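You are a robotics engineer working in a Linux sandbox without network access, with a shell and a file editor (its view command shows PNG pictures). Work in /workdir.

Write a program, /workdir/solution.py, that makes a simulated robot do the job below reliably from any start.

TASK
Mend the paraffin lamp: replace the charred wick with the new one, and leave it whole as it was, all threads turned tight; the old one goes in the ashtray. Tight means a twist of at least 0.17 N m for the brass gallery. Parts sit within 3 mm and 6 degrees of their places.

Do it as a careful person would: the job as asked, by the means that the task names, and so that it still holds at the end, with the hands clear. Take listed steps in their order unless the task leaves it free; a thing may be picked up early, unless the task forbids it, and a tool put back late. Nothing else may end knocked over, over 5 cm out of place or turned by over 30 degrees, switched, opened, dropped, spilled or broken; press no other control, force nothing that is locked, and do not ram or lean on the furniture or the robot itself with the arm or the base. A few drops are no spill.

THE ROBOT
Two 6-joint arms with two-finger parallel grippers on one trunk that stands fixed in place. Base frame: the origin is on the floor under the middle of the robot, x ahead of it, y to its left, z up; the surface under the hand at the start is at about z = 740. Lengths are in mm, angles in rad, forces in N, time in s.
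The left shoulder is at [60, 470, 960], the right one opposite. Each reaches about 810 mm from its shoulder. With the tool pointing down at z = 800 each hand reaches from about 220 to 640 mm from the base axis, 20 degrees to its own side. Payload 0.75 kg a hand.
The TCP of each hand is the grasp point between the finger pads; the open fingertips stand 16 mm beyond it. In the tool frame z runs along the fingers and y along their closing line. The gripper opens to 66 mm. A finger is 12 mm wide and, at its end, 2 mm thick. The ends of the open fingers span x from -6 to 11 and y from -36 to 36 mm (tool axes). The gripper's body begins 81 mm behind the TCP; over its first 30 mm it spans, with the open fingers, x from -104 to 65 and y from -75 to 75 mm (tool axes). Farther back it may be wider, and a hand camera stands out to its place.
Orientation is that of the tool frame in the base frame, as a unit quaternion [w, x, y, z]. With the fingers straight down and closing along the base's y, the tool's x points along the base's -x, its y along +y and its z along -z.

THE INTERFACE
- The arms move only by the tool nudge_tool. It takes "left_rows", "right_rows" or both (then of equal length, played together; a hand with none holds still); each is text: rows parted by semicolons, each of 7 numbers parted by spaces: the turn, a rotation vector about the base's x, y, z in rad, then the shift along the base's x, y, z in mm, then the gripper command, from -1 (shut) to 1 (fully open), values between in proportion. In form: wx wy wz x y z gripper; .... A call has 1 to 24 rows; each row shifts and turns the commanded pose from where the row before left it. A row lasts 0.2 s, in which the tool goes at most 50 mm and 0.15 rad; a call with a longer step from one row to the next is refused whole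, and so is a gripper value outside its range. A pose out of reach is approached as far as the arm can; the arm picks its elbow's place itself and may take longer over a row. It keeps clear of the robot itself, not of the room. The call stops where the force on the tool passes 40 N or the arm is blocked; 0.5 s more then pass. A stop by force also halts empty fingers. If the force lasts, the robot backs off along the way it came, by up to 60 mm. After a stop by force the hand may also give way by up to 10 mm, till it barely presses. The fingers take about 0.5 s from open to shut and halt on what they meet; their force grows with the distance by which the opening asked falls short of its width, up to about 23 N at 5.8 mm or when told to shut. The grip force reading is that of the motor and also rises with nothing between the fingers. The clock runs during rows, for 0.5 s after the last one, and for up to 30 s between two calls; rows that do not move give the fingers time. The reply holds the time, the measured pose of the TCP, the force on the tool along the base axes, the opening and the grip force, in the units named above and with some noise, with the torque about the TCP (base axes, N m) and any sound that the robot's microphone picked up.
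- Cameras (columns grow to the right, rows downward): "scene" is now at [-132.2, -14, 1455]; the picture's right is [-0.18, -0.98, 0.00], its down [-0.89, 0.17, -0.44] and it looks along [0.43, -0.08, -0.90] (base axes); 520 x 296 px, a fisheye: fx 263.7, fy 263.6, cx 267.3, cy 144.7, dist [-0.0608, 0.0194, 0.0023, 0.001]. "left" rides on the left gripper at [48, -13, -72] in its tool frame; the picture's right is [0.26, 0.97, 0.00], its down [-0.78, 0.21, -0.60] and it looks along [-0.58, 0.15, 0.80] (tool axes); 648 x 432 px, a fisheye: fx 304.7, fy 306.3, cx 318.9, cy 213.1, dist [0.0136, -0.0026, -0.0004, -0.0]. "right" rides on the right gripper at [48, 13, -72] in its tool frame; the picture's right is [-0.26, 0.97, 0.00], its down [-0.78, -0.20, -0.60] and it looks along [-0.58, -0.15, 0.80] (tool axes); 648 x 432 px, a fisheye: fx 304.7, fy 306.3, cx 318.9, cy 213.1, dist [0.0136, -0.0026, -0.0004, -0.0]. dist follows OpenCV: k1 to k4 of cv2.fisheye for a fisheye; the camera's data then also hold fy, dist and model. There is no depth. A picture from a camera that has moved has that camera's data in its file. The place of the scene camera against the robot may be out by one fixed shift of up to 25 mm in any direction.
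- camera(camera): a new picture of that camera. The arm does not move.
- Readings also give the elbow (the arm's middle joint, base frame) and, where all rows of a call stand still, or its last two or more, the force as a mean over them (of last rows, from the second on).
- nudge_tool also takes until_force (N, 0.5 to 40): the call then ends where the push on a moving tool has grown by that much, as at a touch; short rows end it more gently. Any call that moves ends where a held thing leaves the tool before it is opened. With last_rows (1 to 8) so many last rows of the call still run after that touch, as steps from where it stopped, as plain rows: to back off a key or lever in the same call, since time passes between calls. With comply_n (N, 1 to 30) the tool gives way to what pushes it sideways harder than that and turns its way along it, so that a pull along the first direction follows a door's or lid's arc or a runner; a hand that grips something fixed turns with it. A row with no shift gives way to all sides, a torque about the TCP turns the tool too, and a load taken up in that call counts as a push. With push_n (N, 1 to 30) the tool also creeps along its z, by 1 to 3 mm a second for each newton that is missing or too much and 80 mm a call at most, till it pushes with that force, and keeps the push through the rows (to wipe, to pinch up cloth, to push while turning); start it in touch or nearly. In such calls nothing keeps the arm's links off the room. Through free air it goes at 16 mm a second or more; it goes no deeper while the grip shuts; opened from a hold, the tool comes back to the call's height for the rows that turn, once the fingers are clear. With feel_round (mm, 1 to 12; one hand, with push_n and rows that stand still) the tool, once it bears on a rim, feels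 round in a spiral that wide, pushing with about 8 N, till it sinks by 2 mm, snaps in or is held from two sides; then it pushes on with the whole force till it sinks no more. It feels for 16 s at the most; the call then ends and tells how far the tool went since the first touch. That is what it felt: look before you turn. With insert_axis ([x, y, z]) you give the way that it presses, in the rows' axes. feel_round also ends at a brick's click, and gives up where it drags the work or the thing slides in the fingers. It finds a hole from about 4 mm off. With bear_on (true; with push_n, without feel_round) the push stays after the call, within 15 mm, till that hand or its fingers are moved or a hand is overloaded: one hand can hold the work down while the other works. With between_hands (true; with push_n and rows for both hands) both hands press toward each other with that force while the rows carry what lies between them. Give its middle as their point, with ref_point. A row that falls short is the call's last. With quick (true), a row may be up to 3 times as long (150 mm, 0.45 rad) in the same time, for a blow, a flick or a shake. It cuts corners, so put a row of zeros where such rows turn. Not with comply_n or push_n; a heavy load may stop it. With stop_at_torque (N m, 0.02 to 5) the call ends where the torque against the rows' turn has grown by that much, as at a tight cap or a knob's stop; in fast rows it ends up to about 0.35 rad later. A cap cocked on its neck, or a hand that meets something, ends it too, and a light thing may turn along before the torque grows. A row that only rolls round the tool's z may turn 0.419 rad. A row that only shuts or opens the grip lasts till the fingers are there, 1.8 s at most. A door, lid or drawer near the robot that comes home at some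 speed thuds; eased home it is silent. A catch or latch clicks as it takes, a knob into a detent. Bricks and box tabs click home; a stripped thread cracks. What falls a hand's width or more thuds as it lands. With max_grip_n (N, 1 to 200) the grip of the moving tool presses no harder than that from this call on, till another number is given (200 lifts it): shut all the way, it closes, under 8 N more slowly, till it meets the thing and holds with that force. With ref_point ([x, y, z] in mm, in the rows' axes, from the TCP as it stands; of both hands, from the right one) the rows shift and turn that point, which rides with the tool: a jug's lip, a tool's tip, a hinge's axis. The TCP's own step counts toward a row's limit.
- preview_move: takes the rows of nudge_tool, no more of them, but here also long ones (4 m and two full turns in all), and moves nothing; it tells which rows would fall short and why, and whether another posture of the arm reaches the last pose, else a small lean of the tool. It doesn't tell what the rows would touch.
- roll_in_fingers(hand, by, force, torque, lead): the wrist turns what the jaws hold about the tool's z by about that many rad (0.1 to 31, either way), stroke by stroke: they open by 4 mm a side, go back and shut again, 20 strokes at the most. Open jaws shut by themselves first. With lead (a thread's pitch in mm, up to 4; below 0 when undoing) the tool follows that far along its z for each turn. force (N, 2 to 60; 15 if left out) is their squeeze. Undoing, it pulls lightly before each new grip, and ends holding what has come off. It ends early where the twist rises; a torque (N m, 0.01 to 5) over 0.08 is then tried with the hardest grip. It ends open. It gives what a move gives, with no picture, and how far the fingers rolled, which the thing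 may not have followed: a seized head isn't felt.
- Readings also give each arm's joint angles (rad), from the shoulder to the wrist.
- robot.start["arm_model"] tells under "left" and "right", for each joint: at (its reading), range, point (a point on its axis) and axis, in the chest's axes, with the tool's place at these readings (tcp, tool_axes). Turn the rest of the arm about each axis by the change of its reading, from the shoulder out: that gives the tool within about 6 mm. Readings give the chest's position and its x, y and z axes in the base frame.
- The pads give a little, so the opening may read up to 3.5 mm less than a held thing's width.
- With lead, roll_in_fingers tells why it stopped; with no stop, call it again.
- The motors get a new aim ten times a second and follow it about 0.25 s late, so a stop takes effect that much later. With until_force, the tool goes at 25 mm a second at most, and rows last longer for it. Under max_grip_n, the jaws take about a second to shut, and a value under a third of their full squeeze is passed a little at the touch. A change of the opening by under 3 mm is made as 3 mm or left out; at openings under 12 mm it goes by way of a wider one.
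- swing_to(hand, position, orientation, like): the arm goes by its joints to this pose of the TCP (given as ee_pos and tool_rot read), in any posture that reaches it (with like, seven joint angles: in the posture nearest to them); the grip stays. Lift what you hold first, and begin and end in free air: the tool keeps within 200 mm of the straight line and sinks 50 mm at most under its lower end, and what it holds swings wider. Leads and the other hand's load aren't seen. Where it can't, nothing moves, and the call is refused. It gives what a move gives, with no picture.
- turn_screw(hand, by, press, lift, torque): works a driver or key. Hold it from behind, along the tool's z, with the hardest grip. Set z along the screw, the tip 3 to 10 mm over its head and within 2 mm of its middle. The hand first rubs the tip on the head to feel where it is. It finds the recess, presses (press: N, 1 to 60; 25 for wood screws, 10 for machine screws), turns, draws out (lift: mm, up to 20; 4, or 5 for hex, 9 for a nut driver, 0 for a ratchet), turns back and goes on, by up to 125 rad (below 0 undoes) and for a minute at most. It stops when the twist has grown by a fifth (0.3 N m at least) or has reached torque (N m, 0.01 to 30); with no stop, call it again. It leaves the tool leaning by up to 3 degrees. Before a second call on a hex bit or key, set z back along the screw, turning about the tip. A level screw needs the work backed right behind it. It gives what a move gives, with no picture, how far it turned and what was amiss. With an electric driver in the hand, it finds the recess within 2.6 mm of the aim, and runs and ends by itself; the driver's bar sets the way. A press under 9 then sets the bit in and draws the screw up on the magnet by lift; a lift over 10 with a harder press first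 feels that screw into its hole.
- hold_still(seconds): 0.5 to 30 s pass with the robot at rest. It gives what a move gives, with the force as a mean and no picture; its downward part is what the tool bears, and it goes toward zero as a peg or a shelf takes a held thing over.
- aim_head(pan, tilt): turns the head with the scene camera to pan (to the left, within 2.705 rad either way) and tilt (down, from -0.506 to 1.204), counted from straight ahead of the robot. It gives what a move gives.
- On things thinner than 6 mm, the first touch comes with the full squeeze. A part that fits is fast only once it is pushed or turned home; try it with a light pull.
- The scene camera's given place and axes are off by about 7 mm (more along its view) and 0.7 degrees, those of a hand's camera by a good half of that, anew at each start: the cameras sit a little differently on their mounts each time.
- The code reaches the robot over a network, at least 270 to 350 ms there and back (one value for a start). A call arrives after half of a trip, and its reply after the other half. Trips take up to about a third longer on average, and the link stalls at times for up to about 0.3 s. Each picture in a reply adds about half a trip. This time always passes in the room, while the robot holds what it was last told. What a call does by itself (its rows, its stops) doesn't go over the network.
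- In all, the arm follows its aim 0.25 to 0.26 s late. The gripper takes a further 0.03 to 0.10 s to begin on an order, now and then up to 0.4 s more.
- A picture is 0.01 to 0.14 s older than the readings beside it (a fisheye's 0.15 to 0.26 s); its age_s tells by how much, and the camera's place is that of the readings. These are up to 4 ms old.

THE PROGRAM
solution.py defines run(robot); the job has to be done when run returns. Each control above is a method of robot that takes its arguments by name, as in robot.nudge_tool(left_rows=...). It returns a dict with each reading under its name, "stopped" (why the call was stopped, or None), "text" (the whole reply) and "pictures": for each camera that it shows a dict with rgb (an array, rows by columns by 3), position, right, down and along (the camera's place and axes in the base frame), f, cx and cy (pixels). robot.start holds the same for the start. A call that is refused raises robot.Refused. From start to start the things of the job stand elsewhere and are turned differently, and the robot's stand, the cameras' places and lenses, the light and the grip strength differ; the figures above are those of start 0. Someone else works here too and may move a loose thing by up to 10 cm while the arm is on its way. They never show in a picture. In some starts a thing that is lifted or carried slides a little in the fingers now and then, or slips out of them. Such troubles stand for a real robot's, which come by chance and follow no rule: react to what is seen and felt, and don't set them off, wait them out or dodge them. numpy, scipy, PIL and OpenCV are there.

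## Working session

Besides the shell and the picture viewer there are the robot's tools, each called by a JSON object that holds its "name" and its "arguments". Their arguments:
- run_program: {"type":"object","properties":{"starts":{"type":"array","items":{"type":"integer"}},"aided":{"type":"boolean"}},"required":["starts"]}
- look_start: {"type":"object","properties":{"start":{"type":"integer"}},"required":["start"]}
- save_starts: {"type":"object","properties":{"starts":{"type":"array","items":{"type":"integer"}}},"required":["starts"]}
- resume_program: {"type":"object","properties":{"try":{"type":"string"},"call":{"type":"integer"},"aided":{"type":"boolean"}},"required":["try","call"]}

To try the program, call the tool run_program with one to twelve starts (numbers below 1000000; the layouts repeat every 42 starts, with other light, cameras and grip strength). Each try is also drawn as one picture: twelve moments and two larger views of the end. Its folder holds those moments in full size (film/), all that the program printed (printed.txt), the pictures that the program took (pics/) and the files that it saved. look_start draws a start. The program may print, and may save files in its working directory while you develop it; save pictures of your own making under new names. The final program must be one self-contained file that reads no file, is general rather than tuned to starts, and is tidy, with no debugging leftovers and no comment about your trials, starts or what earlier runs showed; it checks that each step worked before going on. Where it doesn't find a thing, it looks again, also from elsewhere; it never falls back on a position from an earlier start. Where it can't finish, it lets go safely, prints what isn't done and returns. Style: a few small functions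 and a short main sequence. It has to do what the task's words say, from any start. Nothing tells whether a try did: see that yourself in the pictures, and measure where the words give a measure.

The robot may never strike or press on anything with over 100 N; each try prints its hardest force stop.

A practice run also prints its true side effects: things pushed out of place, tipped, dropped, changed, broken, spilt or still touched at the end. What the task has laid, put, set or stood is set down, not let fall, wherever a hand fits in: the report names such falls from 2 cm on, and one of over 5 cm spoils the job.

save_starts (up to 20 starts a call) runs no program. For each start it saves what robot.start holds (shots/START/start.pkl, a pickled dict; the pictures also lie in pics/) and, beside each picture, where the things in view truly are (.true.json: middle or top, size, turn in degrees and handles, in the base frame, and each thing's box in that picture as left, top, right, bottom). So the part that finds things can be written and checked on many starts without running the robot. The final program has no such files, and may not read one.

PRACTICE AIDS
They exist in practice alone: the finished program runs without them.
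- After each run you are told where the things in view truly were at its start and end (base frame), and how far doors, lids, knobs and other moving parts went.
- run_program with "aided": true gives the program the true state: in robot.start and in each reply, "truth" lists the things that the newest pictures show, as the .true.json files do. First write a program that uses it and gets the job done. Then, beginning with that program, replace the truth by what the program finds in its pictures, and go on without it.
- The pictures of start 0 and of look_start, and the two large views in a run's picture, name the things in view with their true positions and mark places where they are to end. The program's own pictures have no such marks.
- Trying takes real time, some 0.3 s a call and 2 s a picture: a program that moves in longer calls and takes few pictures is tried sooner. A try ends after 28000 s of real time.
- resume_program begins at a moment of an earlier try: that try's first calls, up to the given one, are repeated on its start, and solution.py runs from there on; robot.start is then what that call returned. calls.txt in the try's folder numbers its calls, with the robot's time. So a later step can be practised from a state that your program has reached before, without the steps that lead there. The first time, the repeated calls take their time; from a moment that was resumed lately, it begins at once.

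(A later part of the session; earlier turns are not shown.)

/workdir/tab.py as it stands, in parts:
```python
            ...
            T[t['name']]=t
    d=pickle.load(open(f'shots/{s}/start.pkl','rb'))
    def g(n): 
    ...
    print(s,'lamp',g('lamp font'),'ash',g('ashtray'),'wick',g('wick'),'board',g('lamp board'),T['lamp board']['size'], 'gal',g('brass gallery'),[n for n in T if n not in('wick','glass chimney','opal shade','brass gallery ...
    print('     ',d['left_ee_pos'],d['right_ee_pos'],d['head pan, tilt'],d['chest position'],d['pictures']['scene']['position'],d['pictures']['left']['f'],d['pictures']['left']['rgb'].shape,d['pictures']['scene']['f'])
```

```bash
cd /workdir; mkdir -p v; cat > mont.py <<'E'
import sys,pickle,numpy as np,cv2
def mont(ims,cols,fn,scale=1):
    h=max(i.shape[0] for i in ims); w=max(i.shape[1] for i in ims)
    rows=(len(ims)+cols-1)//cols
    M=np.zeros((rows*h,cols*w,3),np.uint8)
    for k,i in enumerate(ims):
        M[k//cols*h:k//cols*h+i.shape[0],k%cols*w:k%cols*w+i.shape[1]]=i
    if scale!=1: M=cv2.resize(M,None,fx=scale,fy=scale,interpolation=cv2.INTER_CUBIC if scale>1 else cv2.INTER_AREA)
    cv2.imwrite(fn,M[:,:,::-1])
if __name__=='__main__':
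    ims=[]
    for s in [0,3,4,6,8,13,16,18,21,28,37,41]:
        d=pickle.load(open(f'shots/{s}/start.pkl','rb'))
        i=d['pictures']['scene']['rgb'].copy(); cv2.putText(i,str(s),(5,20),0,0.7,(255,255,0),2); ims.append(i)
    mont(ims,3,'v/m.png')
    ims=[]
    for s in [3,21,28,10,31,41]:
        d=pickle.load(open(f'shots/{s}/start.pkl','rb'))
        i=d['pictures']['right' if s!=41 else 'left']['rgb'][::-1,::-1].copy(); cv2.putText(i,str(s),(5,20),0,0.7,(255,255,0),2); ims.append(i)
    mont(ims,3,'v/m2.png')
E
python3 mont.py; grep -o '{"name": "lamp leaflet[^}]*}' shots/{3,10,21,28,31,41}/pics/*.true.json
```

```text
shots/3/pics/000_left.true.json:{"name": "lamp leaflet", "centre": [672.0, -13.0, 873.0], "size": [420.0, 193.0, 265.0], "yaw": -101.0, "tilt": 0, "foot_top_z": [740.0, 1005.0], "box": [39, 151, 316, 445]}
shots/3/pics/000_right.true.json:{"name": "lamp leaflet", "centre": [672.0, -13.0, 873.0], "size": [420.0, 193.0, 265.0], "yaw": -101.0, "tilt": 0, "foot_top_z": [740.0, 1005.0], "box": [320, 206, 554, 413]}
shots/3/pics/000_scene.true.json:{"name": "lamp leaflet", "centre": [672.0, -13.0, 873.0], "size": [420.0, 193.0, 265.0], "yaw": -101.0, "tilt": 0, "foot_top_z": [740.0, 1005.0], "box": [322, -9, 465, 121]}
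shots/10/pics/000_left.true.json:{"name": "lamp leaflet", "centre": [731.0, 139.0, 873.0], "size": [420.0, 193.0, 265.0], "yaw": -89.0, "tilt": 0, "foot_top_z": [740.0, 1005.0], "box": [89, 228, 353, 433]}
shots/10/pics/000_right.true.json:{"name": "lamp leaflet", "centre": [731.0, 139.0, 873.0], "size": [420.0, 193.0, 265.0], "yaw": -89.0, "tilt": 0, "foot_top_z": [740.0, 1005.0], "box": [359, 237, 585, 430]}
shots/10/pics/000_scene.true.json:{"name": "lamp leaflet", "centre": [731.0, 139.0, 873.0], "size": [420.0, 193.0, 265.0], "yaw": -89.0, "tilt": 0, "foot_top_z": [740.0, 1005.0], "box": [234, 46, 349, 129]}
shots/21/pics/000_left.true.json:{"name": "lamp leaflet", "centre": [691.0, 146.0, 873.0], "size": [420.0, 193.0, 265.0], "yaw": -91.0, "tilt": 0, "foot_top_z": [740.0, 1005.0], "box": [63, 187, 343, 395]}
shots/21/pics/000_right.true.json:{"name": "lamp leaflet", "centre": [691.0, 146.0, 873.0], "size": [420.0, 193.0, 265.0], "yaw": -91.0, "tilt": 0, "foot_top_z": [740.0, 1005.0], "box": [344, 228, 563, 426]}
shots/21/pics/000_scene.true.json:{"name": "lamp leaflet", "centre": [691.0, 146.0, 873.0], "size": [420.0, 193.0, 265.0], "yaw": -91.0, "tilt": 0, "foot_top_z": [740.0, 1005.0], "box": [244, -36, 373, 63]}
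shots/28/pics/000_left.true.json:{"name": "lamp leaflet", "centre": [715.0, -63.0, 873.0], "size": [420.0, 193.0, 265.0], "yaw": -103.0, "tilt": 0, "foot_top_z": [740.0, 1005.0], "box": [-12, 213, 275, 437]}
shots/28/pics/000_right.true.json:{"name": "lamp leaflet", "centre": [715.0, -63.0, 873.0], "size": [420.0, 193.0, 265.0], "yaw": -103.0, "tilt": 0, "foot_top_z": [740.0, 1005.0], "box": [294, 232, 561, 438]}
shots/28/pics/000_scene.true.json:{"name": "lamp leaflet", "centre": [715.0, -63.0, 873.0], "size": [420.0, 193.0, 265.0], "yaw": -103.0, "tilt": 0, "foot_top_z": [740.0, 1005.0], "box": [225, 19, 332, 106]}
shots/31/pics/000_left.true.json:{"name": "lamp leaflet", "centre": [678.0, -48.0, 873.0], "size": [420.0, 193.0, 265.0], "yaw": -107.0, "tilt": 0, "foot_top_z": [740.0, 1005.0], "box": [29, 133, 298, 430]}
shots/31/pics/000_right.true.json:{"name": "lamp leaflet", "centre": [678.0, -48.0, 873.0], "size": [420.0, 193.0, 265.0], "yaw": -107.0, "tilt": 0, "foot_top_z": [740.0, 1005.0], "box": [296, 238, 560, 433]}
shots/31/pics/000_scene.true.json:{"name": "lamp leaflet", "centre": [678.0, -48.0, 873.0], "size": [420.0, 193.0, 265.0], "yaw": -107.0, "tilt": 0, "foot_top_z": [740.0, 1005.0], "box": [232, 83, 340, 184]}
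shots/41/pics/000_left.true.json:{"name": "lamp leaflet", "centre": [714.0, 258.0, 873.0], "size": [420.0, 193.0, 265.0], "yaw": -94.0, "tilt": 0, "foot_top_z": [740.0, 1005.0], "box": [75, 105, 314, 387]}
shots/41/pics/000_right.true.json:{"name": "lamp leaflet", "centre": [714.0, 258.0, 873.0], "size": [420.0, 193.0, 265.0], "yaw": -94.0, "tilt": 0, "foot_top_z": [740.0, 1005.0], "box": [650, 165, 668, 187]}
shots/41/pics/000_scene.true.json:{"name": "lamp leaflet", "centre": [714.0, 258.0, 873.0], "size": [420.0, 193.0, 265.0], "yaw": -94.0, "tilt": 0, "foot_top_z": [740.0, 1005.0], "box": [221, -54, 352, 40]}
```

View /workdir/v/m.png

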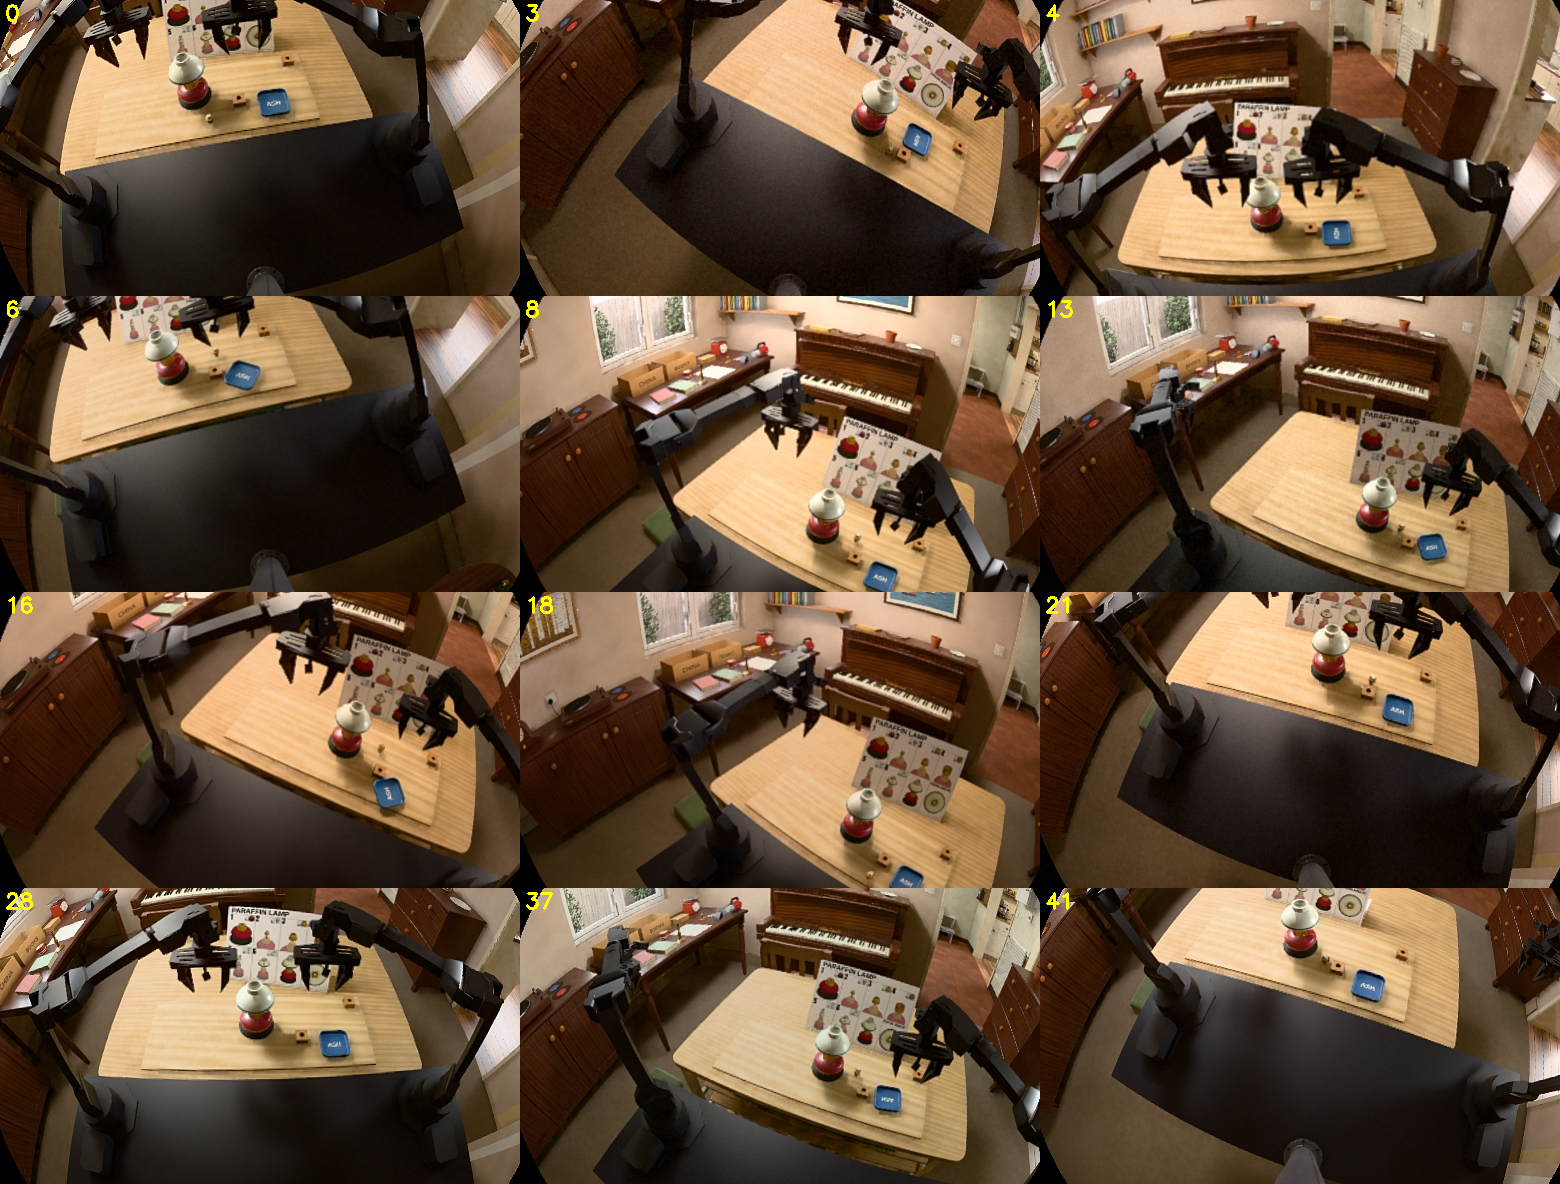

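View /workdir/v/m2.png

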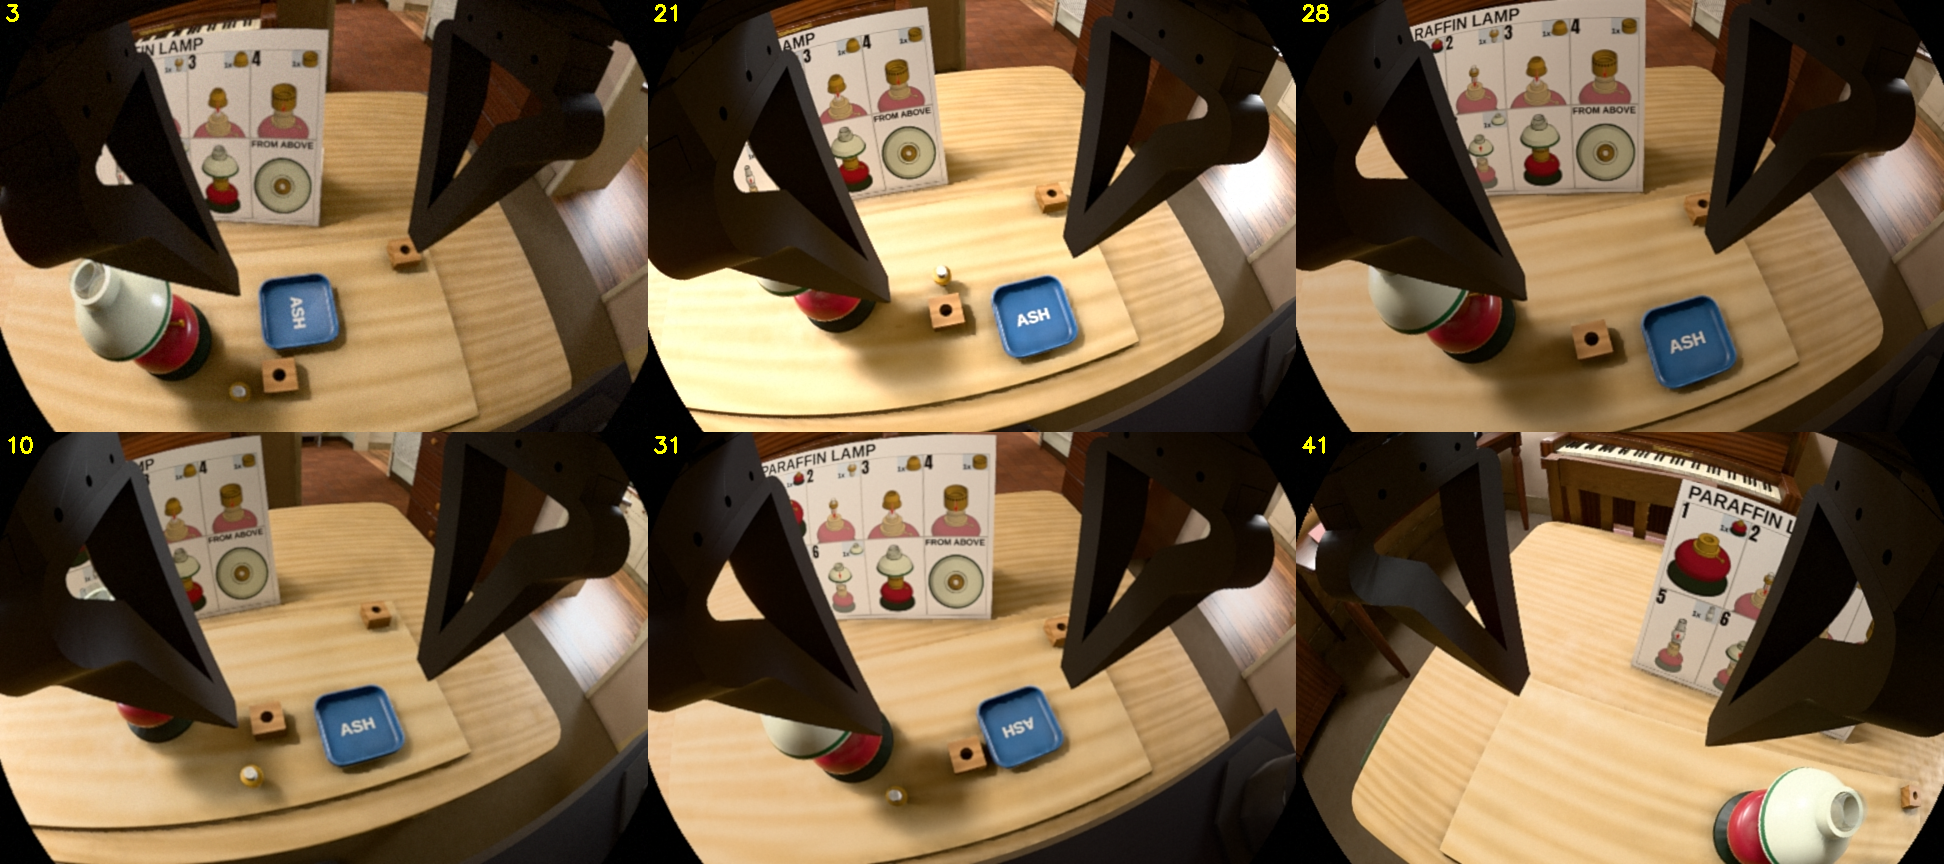

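```bash
cd /workdir; cat > lib0.py <<'E'
import numpy as np, pickle, cv2
from scipy.spatial.transform import Rotation as Rot
np.set_printoptions(precision=1,suppress=True,linewidth=200)
DOWN=np.diag([-1.,1,-1])
def qR(q): return Rot.from_quat([q[1],q[2],q[3],q[0]]).as_matrix()
def rv(v): return Rot.from_rotvec(v).as_matrix()
def lg(R): return Rot.from_matrix(R).as_rotvec()
def ori(yaw=0,pitch=0):
    return rv([0,0,np.radians(yaw)])@rv([0,-np.radians(pitch),0])@DOWN
class X:
    def __init__(s,robot):
        s.r=robot; s.last=robot.start; s.n=0; s.log=[]
        s.g={h:1.0 for h in('left','right')}
    def pose(s,h): return np.array(s.last[h+'_ee_pos']),qR(s.last[h+'_tool_rot'])
    def show(s,h,tag=''):
        r=s.last;p,R=s.pose(h)
        print(tag,h,'t',r['t'],'p',p,'z',np.round(R[:,2],3).tolist(),'yaw %.1f'%np.degrees(np.arctan2(-R[1,0],-R[0,0])),'F',r[h+'_ft_force'],'T',r[h+'_torque'],'w',r[h+'_grip_width'],'gf',r[h+'_grasp_force'],'stop',r['stopped'],list(r.get('pictures',{})))
    def rec(s,r):
        s.last={**s.last,**r}; s.log.append(r); return r
    def rel(s,h,d=(0,0,0),w=(0,0,0),g=None,step=30,wstep=0.12,still=0,**k):
        if g is not None: s.g[h]=g
        d=np.array(d,float);w=np.array(w,float)
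        n=int(max(1,np.ceil(np.linalg.norm(d)/step),np.ceil(np.linalg.norm(w)/wstep)))
        rows=[' '.join('%.5f'%x for x in [*(w/n),*(d/n),s.g[h]])]*n+['0 0 0 0 0 0 %.4f'%s.g[h]]*still
        for i in range(0,len(rows),24):
            r=s.rec(s.r.nudge_tool(**{h+'_rows':';'.join(rows[i:i+24])},**k))
            if r['stopped']: break
        return r
    def goto(s,h,p,R=None,**k):
        p0,R0=s.pose(h)
        w=lg(R@R0.T) if R is not None else (0,0,0)
        return s.rel(h,np.array(p)-p0,w,**k)
    def pic(s,c):
        r=s.rec(s.r.camera(camera=c)); return r['pictures'][c]
    def save(s): pickle.dump(s.log,open('log.pkl','wb'))
E
cat > e1.py <<'E'
def run(robot):
    x=X(robot)
    x.show('right','start'); x.show('left')
    r=x.rel('right',(0,0,0)); x.show('right','zero'); print(r['text']); print(r.keys())
    x.rel('right',(0,0,0)); x.show('right','zero')
    x.rel('right',(0,0,30)); x.show('right','+30z')
    x.rel('right',(0,0,0)); x.show('right','zero')
    for i in range(4):
        x.rel('right',(2,0,0)); x.show('right','+2x')
    for i in range(4):
        x.rel('right',(-2,0,0)); x.show('right','-2x')
    x.goto('left',(300,450,1100)); x.show('left','left away')
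    x.goto('right',(480,60,1040),ori(10,35)); x.show('right','leaflet')
    r=x.rec(robot.camera(camera='right')); print(r['text']); print(r.keys())
    x.goto('right',(500,170,1040),ori(10,35)); x.show('right','leaflet')
    x.pic('right')
    x.goto('right',(520,20,980),ori(10,35)); x.show('right','leaflet')
    x.pic('right')
    x.goto('right',(400,-20,1000),ori(60,35)); x.show('right')
    x.goto('right',(380,30,860),ori(70,55)); x.show('right','side')
    x.pic('right')
    x.goto('right',(380,0,1020),ori(70,20)); x.show('right','up')
    x.goto('right',(420,130,1010),ori(60,0)); x.show('right','top')
    x.pic('right')
    x.save()
E
cat lib0.py e1.py > solution.py
```

```text
(no output)
```

{"name": "run_program", "arguments": {"starts": [0], "aided": true}}

```text
start 0: the program ran to its end; ended at 31 s after 25 calls; force stops 0; side effects: none; picture: runs/005_start0/film.png
truly, at the start (base frame, mm): wick middle [300.0, 82.0, 769.0], turned 95.0 degrees; glass chimney middle [420.0, 130.0, 903.0], turned -90.0 degrees; opal shade middle [420.0, 130.0, 915.0], turned -90.0 degrees; brass gallery middle [420.0, 130.0, 843.0], turned -90.0 degrees; dish top [330.0, -130.0, 753.0], turned -90.0 degrees; ashtray middle [330.0, -130.0, 758.0], turned -90.0 degrees; lamp font middle [420.0, 130.0, 795.0], turned -90.0 degrees; lamp board middle [400.0, 130.0, 756.0], turned -90.0 degrees
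truly, at the end (base frame, mm): wick middle [300.0, 82.0, 769.0], turned 95.0 degrees; glass chimney middle [420.0, 130.0, 903.0], turned -90.0 degrees; opal shade middle [420.0, 130.0, 915.0], turned -90.0 degrees; brass gallery middle [420.0, 130.0, 843.0], turned -90.0 degrees; dish top [330.0, -130.0, 753.0], turned -90.0 degrees; lamp font middle [420.0, 130.0, 795.0], turned -90.0 degrees; lamp board middle [400.0, 130.0, 756.0], turned -90.0 degrees; ashtray middle [330.0, -130.0, 758.0], turned -90.0 degrees; lamp leaflet middle [702.0, 14.0, 873.0], turned -95.0 degrees
285.4  -41.3 1105.3] z [-0.008, -0.016, -1.0] yaw 0.5 F [-7.9, -14.6, -8.4] T [0.12, -0.01, 0.0] w 66.1 gf 0.0 stop None []
+2x right t 5.2 p [ 285.6  -40.9 1105. ] z [-0.008, -0.014, -1.0] yaw 0.6 F [-9.5, -14.9, -9.4] T [0.1, -0.01, -0.1] w 66.1 gf 0.1 stop None []
+2x right t 6.2 p [ 286.1  -39.9 1105. ] z [-0.008, -0.014, -1.0] yaw 0.6 F [-8.2, -14.6, -9.0] T [0.11, -0.01, -0.06] w 66.1 gf 0.1 stop None []
+2x right t 7.3 p [ 288.4  -40.1 1104.9] z [-0.008, -0.014, -1.0] yaw 0.6 F [-9.2, -14.3, -8.4] T [0.09, -0.02, -0.08] w 66.1 gf 0.1 stop None []
+2x right t 8.3 p [ 290.4  -40.1 1104.6] z [-0.008, -0.016, -1.0] yaw 0.6 F [-9.3, -14.4, -8.6] T [0.08, 0.0, -0.09] w 66.1 gf 0.1 stop None []
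-2x right t 9.4 p [ 291.   -39.6 1104.8] z [-0.006, -0.012, -1.0] yaw 0.6 F [2.9, 5.3, 5.0] T [-0.07, 0.05, -0.01] w 66.1 gf 0.0 stop None []
-2x right t 10.4 p [ 291.1  -39.1 1102.9] z [-0.008, -0.014, -1.0] yaw 0.6 F [4.4, 8.1, 6.5] T [-0.07, 0.08, 0.03] w 66.1 gf 0.2 stop None []
-2x right t 11.5 p [ 291.3  -38.8 1095.8] z [-0.016, -0.028, -0.999] yaw 0.6 F [9.4, 17.2, 8.6] T [-0.08, 0.07, 0.1] w 66.1 gf 0.0 stop None []
-2x right t 12.5 p [ 290.2  -38.6 1095.3] z [-0.016, -0.028, -0.999] yaw 0.3 F [9.9, 16.5, 8.5] T [-0.01, 0.06, 0.09] w 66.1 gf 0.1 stop None []
left away left t 15.2 p [ 300.2  450.  1100.6] z [-0.016, 0.01, -1.0] yaw 0.1 F [6.5, -2.1, 4.6] T [0.09, 0.12, 0.15] w 66.1 gf 0.1 stop None []
leaflet right t 16.4 p [ 321.3  -20.2 1091.2] z [0.114, 0.005, -0.993] yaw 2.6 F [-3.2, -4.8, -0.4] T [0.13, 0.09, -0.03] w 66.1 gf 0.0 stop None []
taken
dict_keys(['stopped', 'text', 'taken', 'truth', 'pictures'])
leaflet right t 18.0 p [ 323.5  -20.1 1090.7] z [0.122, 0.005, -0.993] yaw 2.6 F [-1.0, -2.8, 0.7] T [-0.02, 0.15, -0.01] w 66.1 gf 0.0 stop None []
leaflet right t 20.9 p [492.5  13.4 987.5] z [0.501, 0.092, -0.86] yaw 9.4 F [-5.2, -7.1, 0.2] T [-0.02, 0.13, -0.06] w 66.1 gf 0.1 stop None []
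 right t 24.0 p [402.8 -19.9 994.9] z [0.271, 0.495, -0.826] yaw 59.4 F [8.3, 11.1, 0.5] T [-0.11, 0.07, -0.02] w 66.1 gf 0.0 stop None []
side right t 26.1 p [384.1  24.8 874.5] z [0.286, 0.78, -0.557] yaw 69.7 F [0.7, 1.0, 3.5] T [-0.12, -0.02, -0.05] w 66.1 gf 0.1 stop None []
up right t 28.9 p [ 375.5    0.5 1013.3] z [0.111, 0.32, -0.941] yaw 69.8 F [-7.4, -11.8, -3.5] T [0.0, 0.03, 0.09] w 66.1 gf 0.1 stop None []
top right t 30.5 p [ 386.6   35.2 1013.5] z [0.087, 0.237, -0.968] yaw 67.6 F [-5.8, -8.3, -1.6] T [0.13, 0.0, 0.11] w 66.1 gf 0.1 stop None []
```

```bash
cd /workdir; ls -R runs/005_start0; head -50 runs/005_start0/printed.txt | cut -c1-220; cut -c1-200 runs/005_start0/calls.txt; python3 -c "
import pickle
L=pickle.load(open('runs/005_start0/log.pkl','rb'))
for r in L[13:]: print(r['text'][-300:] if 'left_ee' not in r['text'] else [l for l in r['text'].split('\n') if not l.startswith(('left_','right_t','right_f','right_g','chest','head'))])
"
```

```text
runs/005_start0:
calls.txt
film
film.png
log.pkl
pics
printed.txt
solution.py

runs/005_start0/film:
00_0s.png
01_5s.png
02_5s.png
03_10s.png
04_10s.png
05_16s.png
06_16s.png
07_24s.png
08_24s.png
09_31s.png
10_31s.png
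11_31s.png

runs/005_start0/pics:
000_left.json
000_left.png
000_right.json
000_right.png
000_scene.json
000_scene.png
018_right.json
018_right.png
020_right.json
020_right.png
022_right.json
022_right.png
026_right.json
026_right.png
030_right.json
030_right.png
start right t 0.0 p [ 285.7  -40.6 1072.3] z [-0.01, -0.02, -1.0] yaw 0.3 F [-0.6, -0.1, 0.0] T [-0.04, -0.01, -0.03] w 66.1 gf 0.1 stop None ['scene', 'right', 'left']
 left t 0.0 p [ 288.2  206.2 1108. ] z [-0.014, 0.014, -1.0] yaw -0.2 F [0.3, 0.1, 0.8] T [0.0, 0.06, 0.03] w 66.1 gf 0.0 stop None ['scene', 'right', 'left']
zero right t 0.9 p [ 285.9  -40.2 1072.2] z [-0.01, -0.018, -1.0] yaw 0.5 F [4.0, 8.0, 3.9] T [-0.05, 0.07, -0.02] w 66.1 gf 0.0 stop None []
t: 0.9
left_ee_pos: [288.7, 206.5, 1108.0]
left_tool_rot: [-0.005, 0.002, 1.0, 0.008]
left_ft_force: [0.5, -0.4, 0.9]
left_mean force: [0.27, -0.01, 0.64]
left_torque: [-0.01, 0.12, -0.06]
left_grip_width: 66.1
left_grasp_force: 0.1
left_joint angles: [0.857, -0.01, 0.0, 1.422, -0.002, 1.749, 0.853]
left_elbow: [97.1, 426.9, 1261.1]
right_ee_pos: [285.9, -40.2, 1072.2]
right_tool_rot: [-0.005, -0.004, 1.0, -0.009]
right_ft_force: [4.0, 8.0, 3.9]
right_mean force: [4.05, 7.55, 4.7]
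right_torque: [-0.05, 0.07, -0.02]
right_grip_width: 66.1
right_grasp_force: 0.0
right_joint angles: [1.087, 0.518, 0.0, 0.78, 0.002, 1.864, 1.079]
right_elbow: [152.9, -293.1, 1191.1]
right joints allow a turn about the tool's z of: [1.92, -4.014]
chest position: [-0.1, 0.1, 960.0]
chest axes: [[1.0, 0.0, 0.0], [0.0, 1.0, 0.0], [0.0, 0.0, 1.0]]
head pan, tilt: [-0.185, 1.121]
dict_keys(['stopped', 'text', 't', 'left_ee_pos', 'left_tool_rot', 'left_ft_force', 'left_mean force', 'left_torque', 'left_grip_width', 'left_grasp_force', 'left_joint angles', 'left_elbow', 'right_ee_pos', 'right_tool_
zero right t 2.0 p [ 285.9  -40.3 1072.1] z [-0.01, -0.018, -1.0] yaw 0.5 F [3.3, 6.2, 4.9] T [-0.05, 0.06, -0.03] w 66.1 gf 0.1 stop None []
+30z right t 3.0 p [ 285.4  -41.1 1104.6] z [-0.008, -0.014, -1.0] yaw 0.5 F [-8.6, -14.3, -8.0] T [-0.01, 0.04, -0.01] w 66.1 gf 0.1 stop None []
zero right t 4.1 p [ 285.4  -41.3 1105.3] z [-0.008, -0.016, -1.0] yaw 0.5 F [-7.9, -14.6, -8.4] T [0.12, -0.01, 0.0] w 66.1 gf 0.0 stop None []
+2x right t 5.2 p [ 285.6  -40.9 1105. ] z [-0.008, -0.014, -1.0] yaw 0.6 F [-9.5, -14.9, -9.4] T [0.1, -0.01, -0.1] w 66.1 gf 0.1 stop None []
+2x right t 6.2 p [ 286.1  -39.9 1105. ] z [-0.008, -0.014, -1.0] yaw 0.6 F [-8.2, -14.6, -9.0] T [0.11, -0.01, -0.06] w 66.1 gf 0.1 stop None []
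+2x right t 7.3 p [ 288.4  -40.1 1104.9] z [-0.008, -0.014, -1.0] yaw 0.6 F [-9.2, -14.3, -8.4] T [0.09, -0.02, -0.08] w 66.1 gf 0.1 stop None []
+2x right t 8.3 p [ 290.4  -40.1 1104.6] z [-0.008, -0.016, -1.0] yaw 0.6 F [-9.3, -14.4, -8.6] T [0.08, 0.0, -0.09] w 66.1 gf 0.1 stop None []
-2x right t 9.4 p [ 291.   -39.6 1104.8] z [-0.006, -0.012, -1.0] yaw 0.6 F [2.9, 5.3, 5.0] T [-0.07, 0.05, -0.01] w 66.1 gf 0.0 stop None []
-2x right t 10.4 p [ 291.1  -39.1 1102.9] z [-0.008, -0.014, -1.0] yaw 0.6 F [4.4, 8.1, 6.5] T [-0.07, 0.08, 0.03] w 66.1 gf 0.2 stop None []
-2x right t 11.5 p [ 291.3  -38.8 1095.8] z [-0.016, -0.028, -0.999] yaw 0.6 F [9.4, 17.2, 8.6] T [-0.08, 0.07, 0.1] w 66.1 gf 0.0 stop None []
-2x right t 12.5 p [ 290.2  -38.6 1095.3] z [-0.016, -0.028, -0.999] yaw 0.3 F [9.9, 16.5, 8.5] T [-0.01, 0.06, 0.09] w 66.1 gf 0.1 stop None []
left away left t 15.2 p [ 300.2  450.  1100.6] z [-0.016, 0.01, -1.0] yaw 0.1 F [6.5, -2.1, 4.6] T [0.09, 0.12, 0.15] w 66.1 gf 0.1 stop None []
leaflet right t 16.4 p [ 321.3  -20.2 1091.2] z [0.114, 0.005, -0.993] yaw 2.6 F [-3.2, -4.8, -0.4] T [0.13, 0.09, -0.03] w 66.1 gf 0.0 stop None []
taken
dict_keys(['stopped', 'text', 'taken', 'truth', 'pictures'])
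leaflet right t 18.0 p [ 323.5  -20.1 1090.7] z [0.122, 0.005, -0.993] yaw 2.6 F [-1.0, -2.8, 0.7] T [-0.02, 0.15, -0.01] w 66.1 gf 0.0 stop None []
leaflet right t 20.9 p [492.5  13.4 987.5] z [0.501, 0.092, -0.86] yaw 9.4 F [-5.2, -7.1, 0.2] T [-0.02, 0.13, -0.06] w 66.1 gf 0.1 stop None []
 right t 24.0 p [402.8 -19.9 994.9] z [0.271, 0.495, -0.826] yaw 59.4 F [8.3, 11.1, 0.5] T [-0.11, 0.07, -0.02] w 66.1 gf 0.0 stop None []
side right t 26.1 p [384.1  24.8 874.5] z [0.286, 0.78, -0.557] yaw 69.7 F [0.7, 1.0, 3.5] T [-0.12, -0.02, -0.05] w 66.1 gf 0.1 stop None []
up right t 28.9 p [ 375.5    0.5 1013.3] z [0.111, 0.32, -0.941] yaw 69.8 F [-7.4, -11.8, -3.5] T [0.0, 0.03, 0.09] w 66.1 gf 0.1 stop None []
top right t 30.5 p [ 386.6   35.2 1013.5] z [0.087, 0.237, -0.968] yaw 67.6 F [-5.8, -8.3, -1.6] T [0.13, 0.0, 0.11] w 66.1 gf 0.1 stop None []
1 0.9 s nudge_tool
2 2.0 s nudge_tool
3 3.0 s nudge_tool
4 4.1 s nudge_tool
5 5.2 s nudge_tool
6 6.2 s nudge_tool
7 7.3 s nudge_tool
8 8.3 s nudge_tool
9 9.4 s nudge_tool
10 10.4 s nudge_tool
11 11.5 s nudge_tool
12 12.5 s nudge_tool
13 15.2 s nudge_tool
14 16.4 s nudge_tool
15 16.8 s camera
16 18.0 s nudge_tool
17 18.3 s camera
18 20.9 s nudge_tool
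19 21.3 s camera
20 24.0 s nudge_tool
21 26.1 s nudge_tool
22 26.5 s camera
23 28.9 s nudge_tool
24 30.5 s nudge_tool
25 30.9 s camera
['t: 16.4', 'right_ee_pos: [321.3, -20.2, 1091.2]', 'right_joint angles: [1.082, 0.778, 0.0, 0.237, -0.11, 2.065, 0.977]', 'right_elbow: [179.1, -246.9, 1132.0]', 'right hand out of reach, approached as far as the arm can: row 2 (row 2: the arm is stretched; short by 10.0 mm and 0.035 rad)', "right joints allow a turn about the tool's z of: [2.094, -4.014]"]
taken
['t: 18.0', 'right_ee_pos: [323.5, -20.1, 1090.7]', 'right_joint angles: [1.082, 0.787, 0.0, 0.222, -0.119, 2.068, 0.976]', 'right_elbow: [179.9, -244.9, 1128.9]', 'right hand out of reach, approached as far as the arm can: row 1 (row 1: the arm is stretched; short by 28.0 mm and 0.052 rad)', "right joints allow a turn about the tool's z of: [2.094, -4.014]"]
taken
['t: 20.9', 'right_ee_pos: [492.5, 13.4, 987.5]', 'right_joint angles: [0.951, 1.0, 0.0, 0.276, -0.367, 1.471, 0.747]', 'right_elbow: [224.9, -238.0, 1072.0]', 'right hand out of reach, approached as far as the arm can: row 8 (row 8: the arm is stretched; short by 29.0 mm and 0.07 rad)', "right joints allow a turn about the tool's z of: [2.269, -3.665]"]
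taken
['t: 24.0', 'right_ee_pos: [402.8, -19.9, 994.9]', 'right_joint angles: [0.883, 0.358, 0.0, 1.415, 0.148, 0.784, -0.234]', 'right_elbow: [162.0, -346.0, 1220.2]', "right joints allow a turn about the tool's z of: [3.316, -2.793]"]
['t: 26.1', 'right_ee_pos: [384.1, 24.8, 874.5]', 'right_joint angles: [0.904, 0.548, 0.0, 1.749, 1.97, 0.284, -2.164]', 'right_elbow: [188.2, -307.0, 1185.0]', "right joints allow a turn about the tool's z of: [5.236, -0.873]"]
taken
['t: 28.9', 'right_ee_pos: [375.5, 0.5, 1013.3]', 'right_joint angles: [0.946, 0.525, 0.0, 1.007, 0.101, 1.279, -0.286]', 'right_elbow: [178.1, -306.2, 1189.9]', "right joints allow a turn about the tool's z of: [3.316, -2.618]"]
['t: 30.5', 'right_ee_pos: [386.6, 35.2, 1013.5]', 'right_joint angles: [0.977, 0.911, 0.0, 0.284, 0.061, 1.698, -0.19]', 'right_elbow: [212.9, -243.1, 1096.8]', 'right hand out of reach, approached as far as the arm can: row 2 (row 2: the arm is stretched; short by 20.0 mm and 0.052 rad)', "right joints allow a turn about the tool's z of: [3.142, -2.793]"]
taken
```

View /workdir/runs/005_start0/film.png

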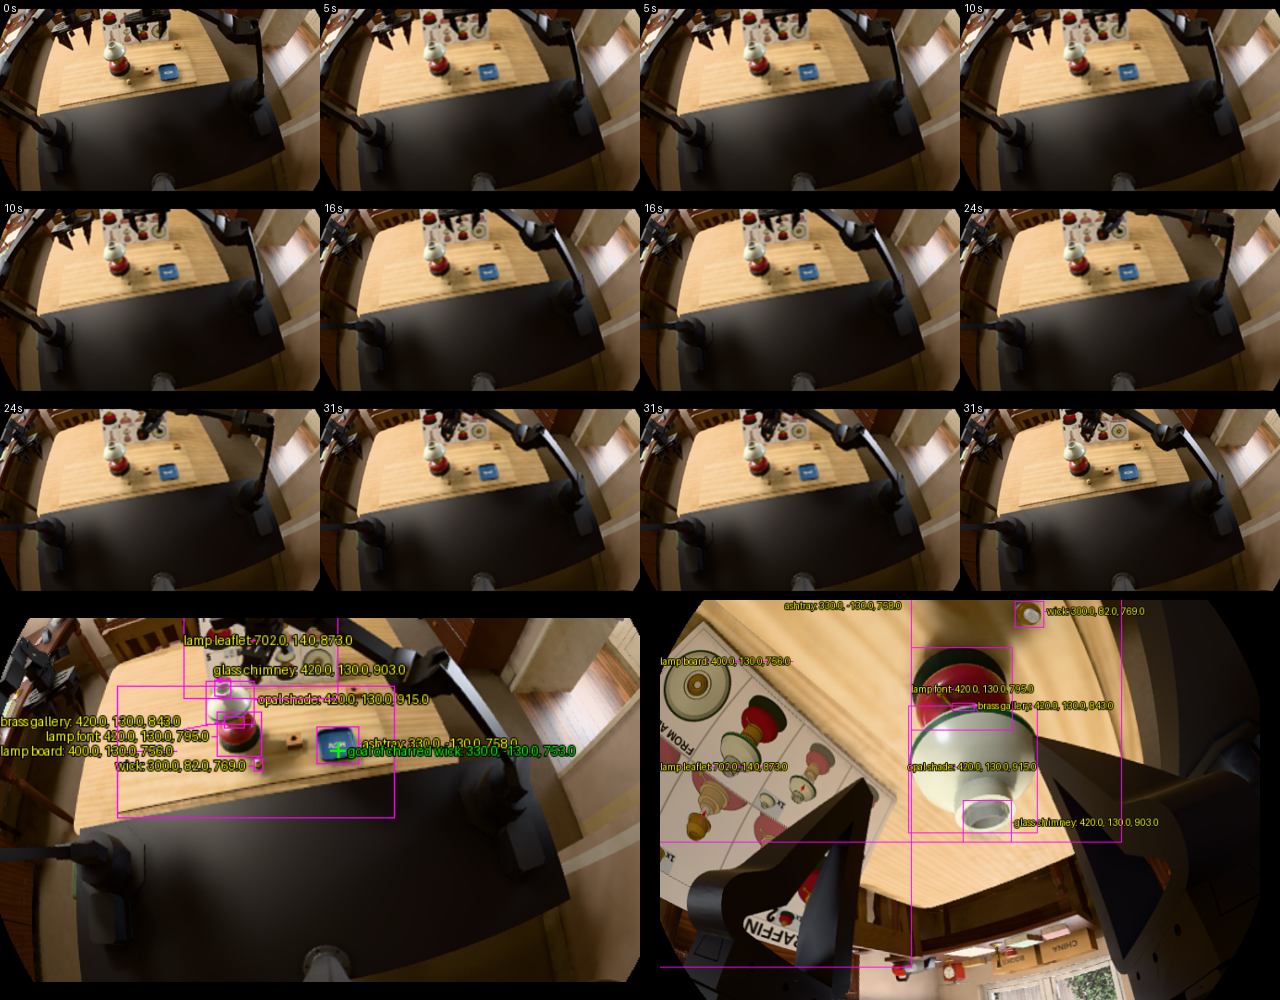

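```bash
cd /workdir; cat > sh.py <<'E'
import sys,cv2,numpy as np
from mont import mont
# usage: sh.py out cols scale files...
ims=[]
for f in sys.argv[4:]:
    i=cv2.imread(f)[:,:,::-1]
    if 'scene' not in f and 'film' not in f: i=i[::-1,::-1]
    i=i.copy(); cv2.putText(i,f.split('/')[-1][:-4],(5,15),0,0.5,(0,255,255),1); ims.append(i)
mont(ims,int(sys.argv[2]),sys.argv[1],float(sys.argv[3]))
E
python3 sh.py v/a.png 1 2 runs/005_start0/pics/0{22,26}_right.png
```

```text
(no output)
```

View /workdir/v/a.png

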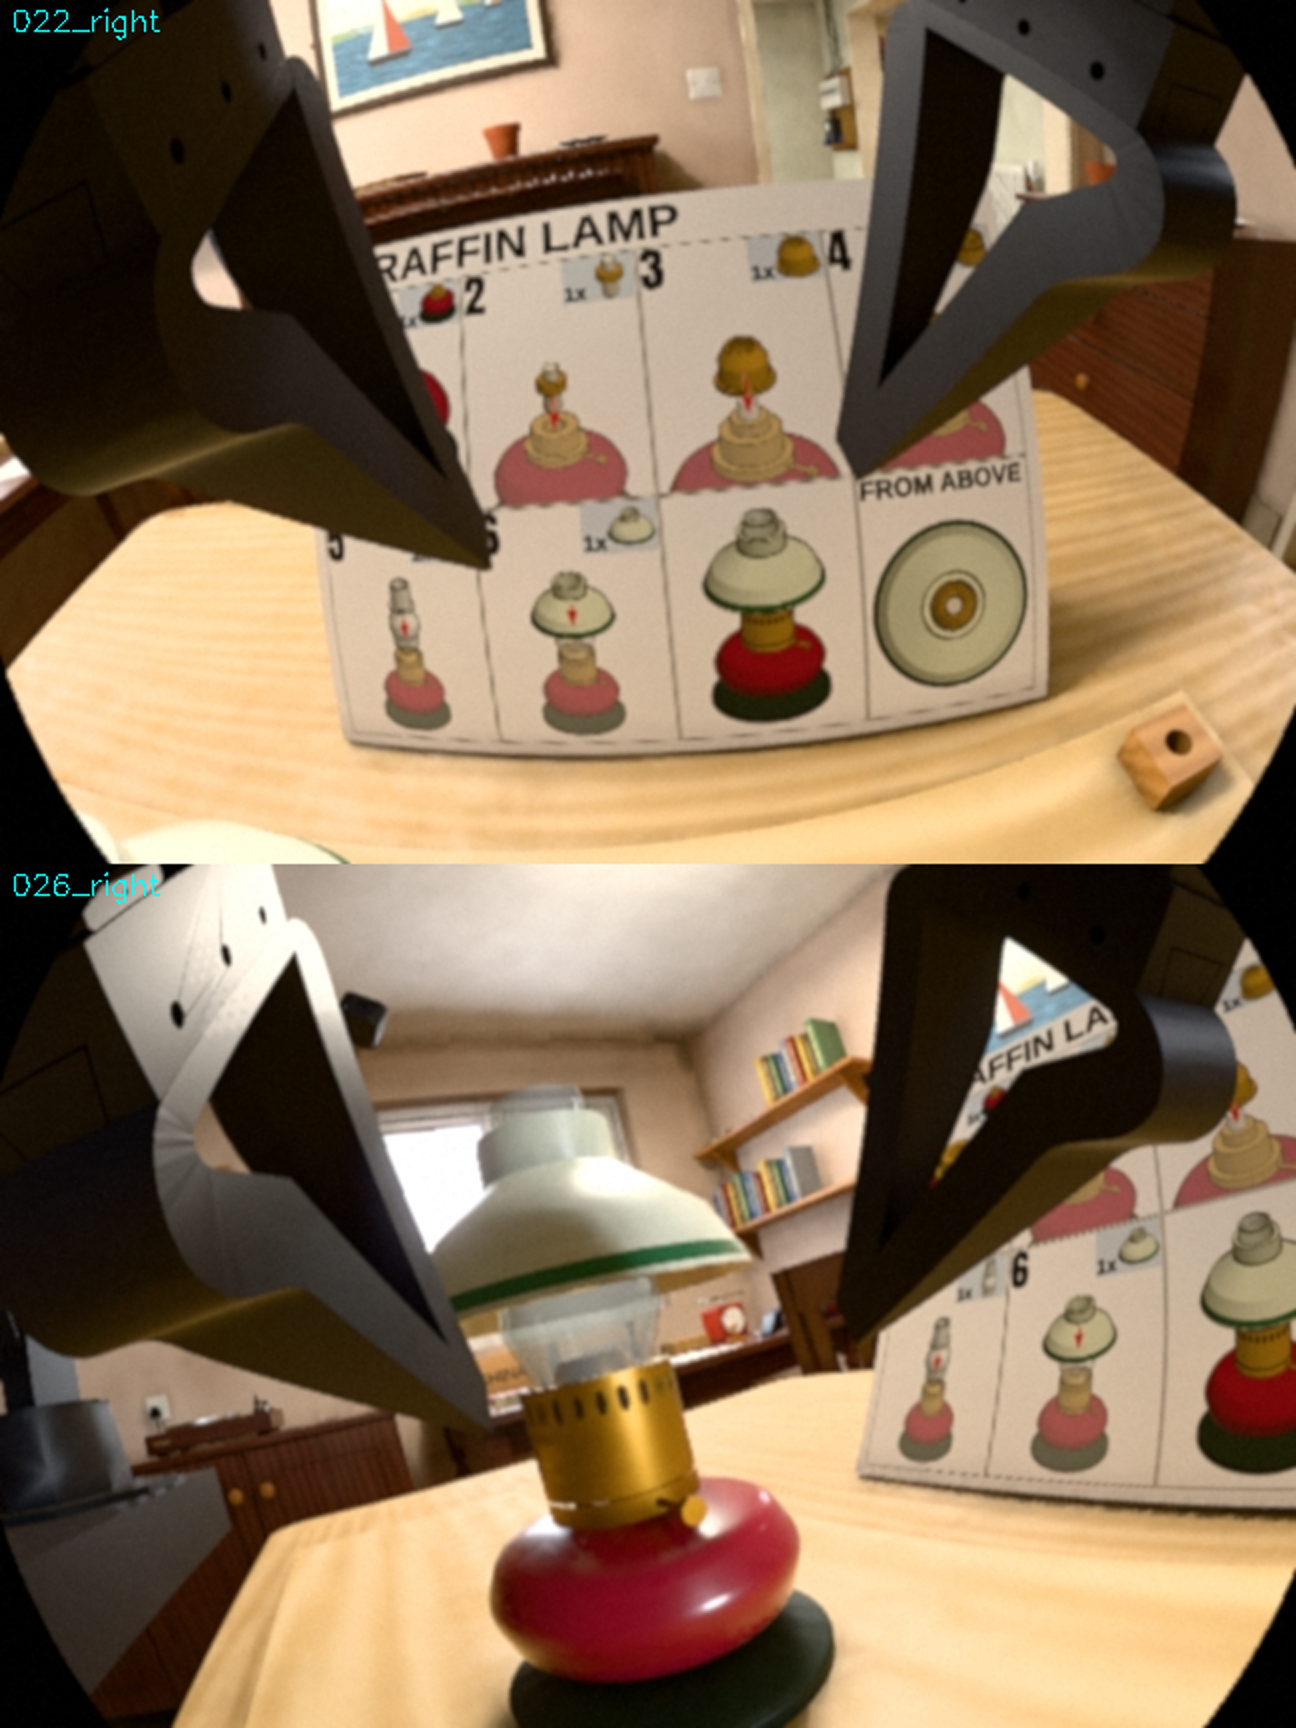

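```bash
cd /workdir; cat > geo.py <<'E'
import numpy as np, cv2, json, pickle
from scipy.spatial.transform import Rotation as Rot
np.set_printoptions(precision=2,suppress=True,linewidth=200)
def qR(q): return Rot.from_quat([q[1],q[2],q[3],q[0]]).as_matrix()
def rv(v): return Rot.from_rotvec(v).as_matrix()
def lg(R): return Rot.from_matrix(R).as_rotvec()
class Cam:
    def __init__(s,p):
        s.p=np.array(p['position'],float); R=np.array([p['right'],p['down'],p['along']],float).T
        u,_,vt=np.linalg.svd(R); s.R=u@vt
        s.f=np.array([p['f'],p['fy']]); s.c=np.array([p['cx'],p['cy']]); s.k=np.array(p['dist']); s.rgb=p.get('rgb')
    def pc(s,X):
        r=np.hypot(X[...,0],X[...,1])+1e-12; t=np.arctan2(r,X[...,2]); t2=t*t; k=s.k
        td=t*(1+t2*(k[0]+t2*(k[1]+t2*(k[2]+t2*k[3]))))
        return X[...,:2]*(td/r)[...,None]*s.f+s.c
    def proj(s,P): return s.pc((np.asarray(P,float)-s.p)@s.R)
    def rayc(s,uv):
        d=(np.asarray(uv,float)-s.c)/s.f; td=np.linalg.norm(d,axis=-1)+1e-12; t=td.copy(); k=s.k
        for _ in range(8):
            t2=t*t; t=td/(1+t2*(k[0]+t2*(k[1]+t2*(k[2]+t2*k[3]))))
        return np.concatenate([d*(np.sin(t)/td)[...,None],np.cos(t)[...,None]],-1)
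    def ray(s,uv): return s.rayc(uv)@s.R.T
    def onz(s,uv,z):
        d=s.ray(uv); return s.p+d*((z-s.p[2])/d[...,2])[...,None]
def load(f):
    p=json.load(open(f[:-4]+'.json')); p['rgb']=cv2.imread(f)[:,:,::-1].copy(); return Cam(p)
def circ(c,r,n=120):
    a=np.linspace(0,2*np.pi,n); return np.array(c)+np.stack([r*np.cos(a),r*np.sin(a),0*a],1)
def draw(im,uv,col=(0,255,255),s=1):
    cv2.polylines(im,[np.round(((uv+.5)*s-.5)*16).astype(np.int32)],False,col,1,cv2.LINE_AA,4)
E
cat > t1.py <<'E'
from geo import *
from mont import mont
ims=[]
for f in ['runs/005_start0/pics/000_left.png','runs/005_start0/pics/026_right.png','runs/005_start0/pics/030_right.png','runs/005_start0/pics/000_right.png']:
    c=load(f); im=c.rgb.copy()
    for z,r in [(749,60),(825,25),(862,25),(885,60),(945,22),(958,16)]: draw(im,c.proj(circ((420,130,z),r)))
    draw(im,c.proj(circ((300,82,749),12)))
    B=np.array([[250,-270,749],[550,-270,749],[550,530,749],[250,530,749],[250,-270,749.]])
    for a,b in zip(B[:-1],B[1:]): draw(im,c.proj(np.linspace(a,b,50)))
    ims.append(im[::-1,::-1])
mont(ims,2,'v/a.png',1.2)
d=pickle.load(open('shots/0/start.pkl','rb'))
for h in ['left','right']:
    m=d['arm_model'][h]; P=np.array(m['point']); 
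    print(np.linalg.norm(P[3]-P[1]),np.linalg.norm(P[5]-P[3]),np.linalg.norm(P[5]-m['tcp']),(P[5]-m['tcp'])@np.array(m['tool_axes']).T)
    print('upper elev',np.arcsin((P[3]-P[1])[2]/np.linalg.norm(P[3]-P[1])),'fore elev',np.arcsin((P[5]-P[3])[2]/np.linalg.norm(P[5]-P[3])),m['at'])
    c=Cam(d['pictures'][h]); R=qR(d[h+'_tool_rot']); print((c.p-d[h+'_ee_pos'])@R, R.T@c.R)
for s in [1,2,3]:
    d=pickle.load(open(f'shots/{s}/start.pkl','rb'));h='left'
    c=Cam(d['pictures'][h]); R=qR(d[h+'_tool_rot']); print((c.p-d[h+'_ee_pos'])@R, np.round(R.T@c.R,4).tolist(),c.f,c.c,c.k)
E
python3 t1.py; python3 -c "import scipy,cv2,numpy;print(scipy.__version__,cv2.__version__,numpy.__version__)"; pip list 2>/dev/null | head -40
```

```text
305.877753359083 299.9917498865594 199.73925503015175 [  -0.15    0.03 -199.74]
upper elev 1.3847624477750038 fore elev 0.15799415261837615 [0.85713, -0.00995, 0.0, 1.42262, 0.0014, 1.74882, 0.85312]
[ 48.47 -12.07 -72.7 ] [[ 0.26 -0.78 -0.58]
 [ 0.97  0.21  0.15]
 [-0.   -0.6   0.8 ]]
305.8071287592884 300.11447815791894 199.75132039613655 [  -0.17    0.07 -199.76]
upper elev 0.8562308855640973 fore elev 0.27294003789433935 [1.08699, 0.51871, 0.0, 0.77929, 0.00122, 1.86593, 1.07896]
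[ 48.84  12.75 -72.18] [[-0.25 -0.78 -0.58]
 [ 0.97 -0.2  -0.15]
 [-0.   -0.6   0.8 ]]
[ 47.91 -13.07 -72.73] [[0.2562, -0.7746, -0.5783], [0.9666, 0.2065, 0.1516], [0.002, -0.5978, 0.8016]] [304.7 306.3] [318.9 213.1] [ 0.01 -0.   -0.   -0.  ]
[ 48.5  -12.42 -72.78] [[0.2552, -0.7757, -0.5772], [0.9669, 0.2053, 0.1517], [0.0009, -0.5968, 0.8024]] [304.7 306.3] [318.9 213.1] [ 0.01 -0.   -0.   -0.  ]
[ 47.62 -13.48 -72.59] [[0.2558, -0.7772, -0.5749], [0.9667, 0.205, 0.153], [-0.001, -0.5949, 0.8038]] [304.7 306.3] [318.9 213.1] [ 0.01 -0.   -0.   -0.  ]
1.16.1 4.12.0 2.3.5
```

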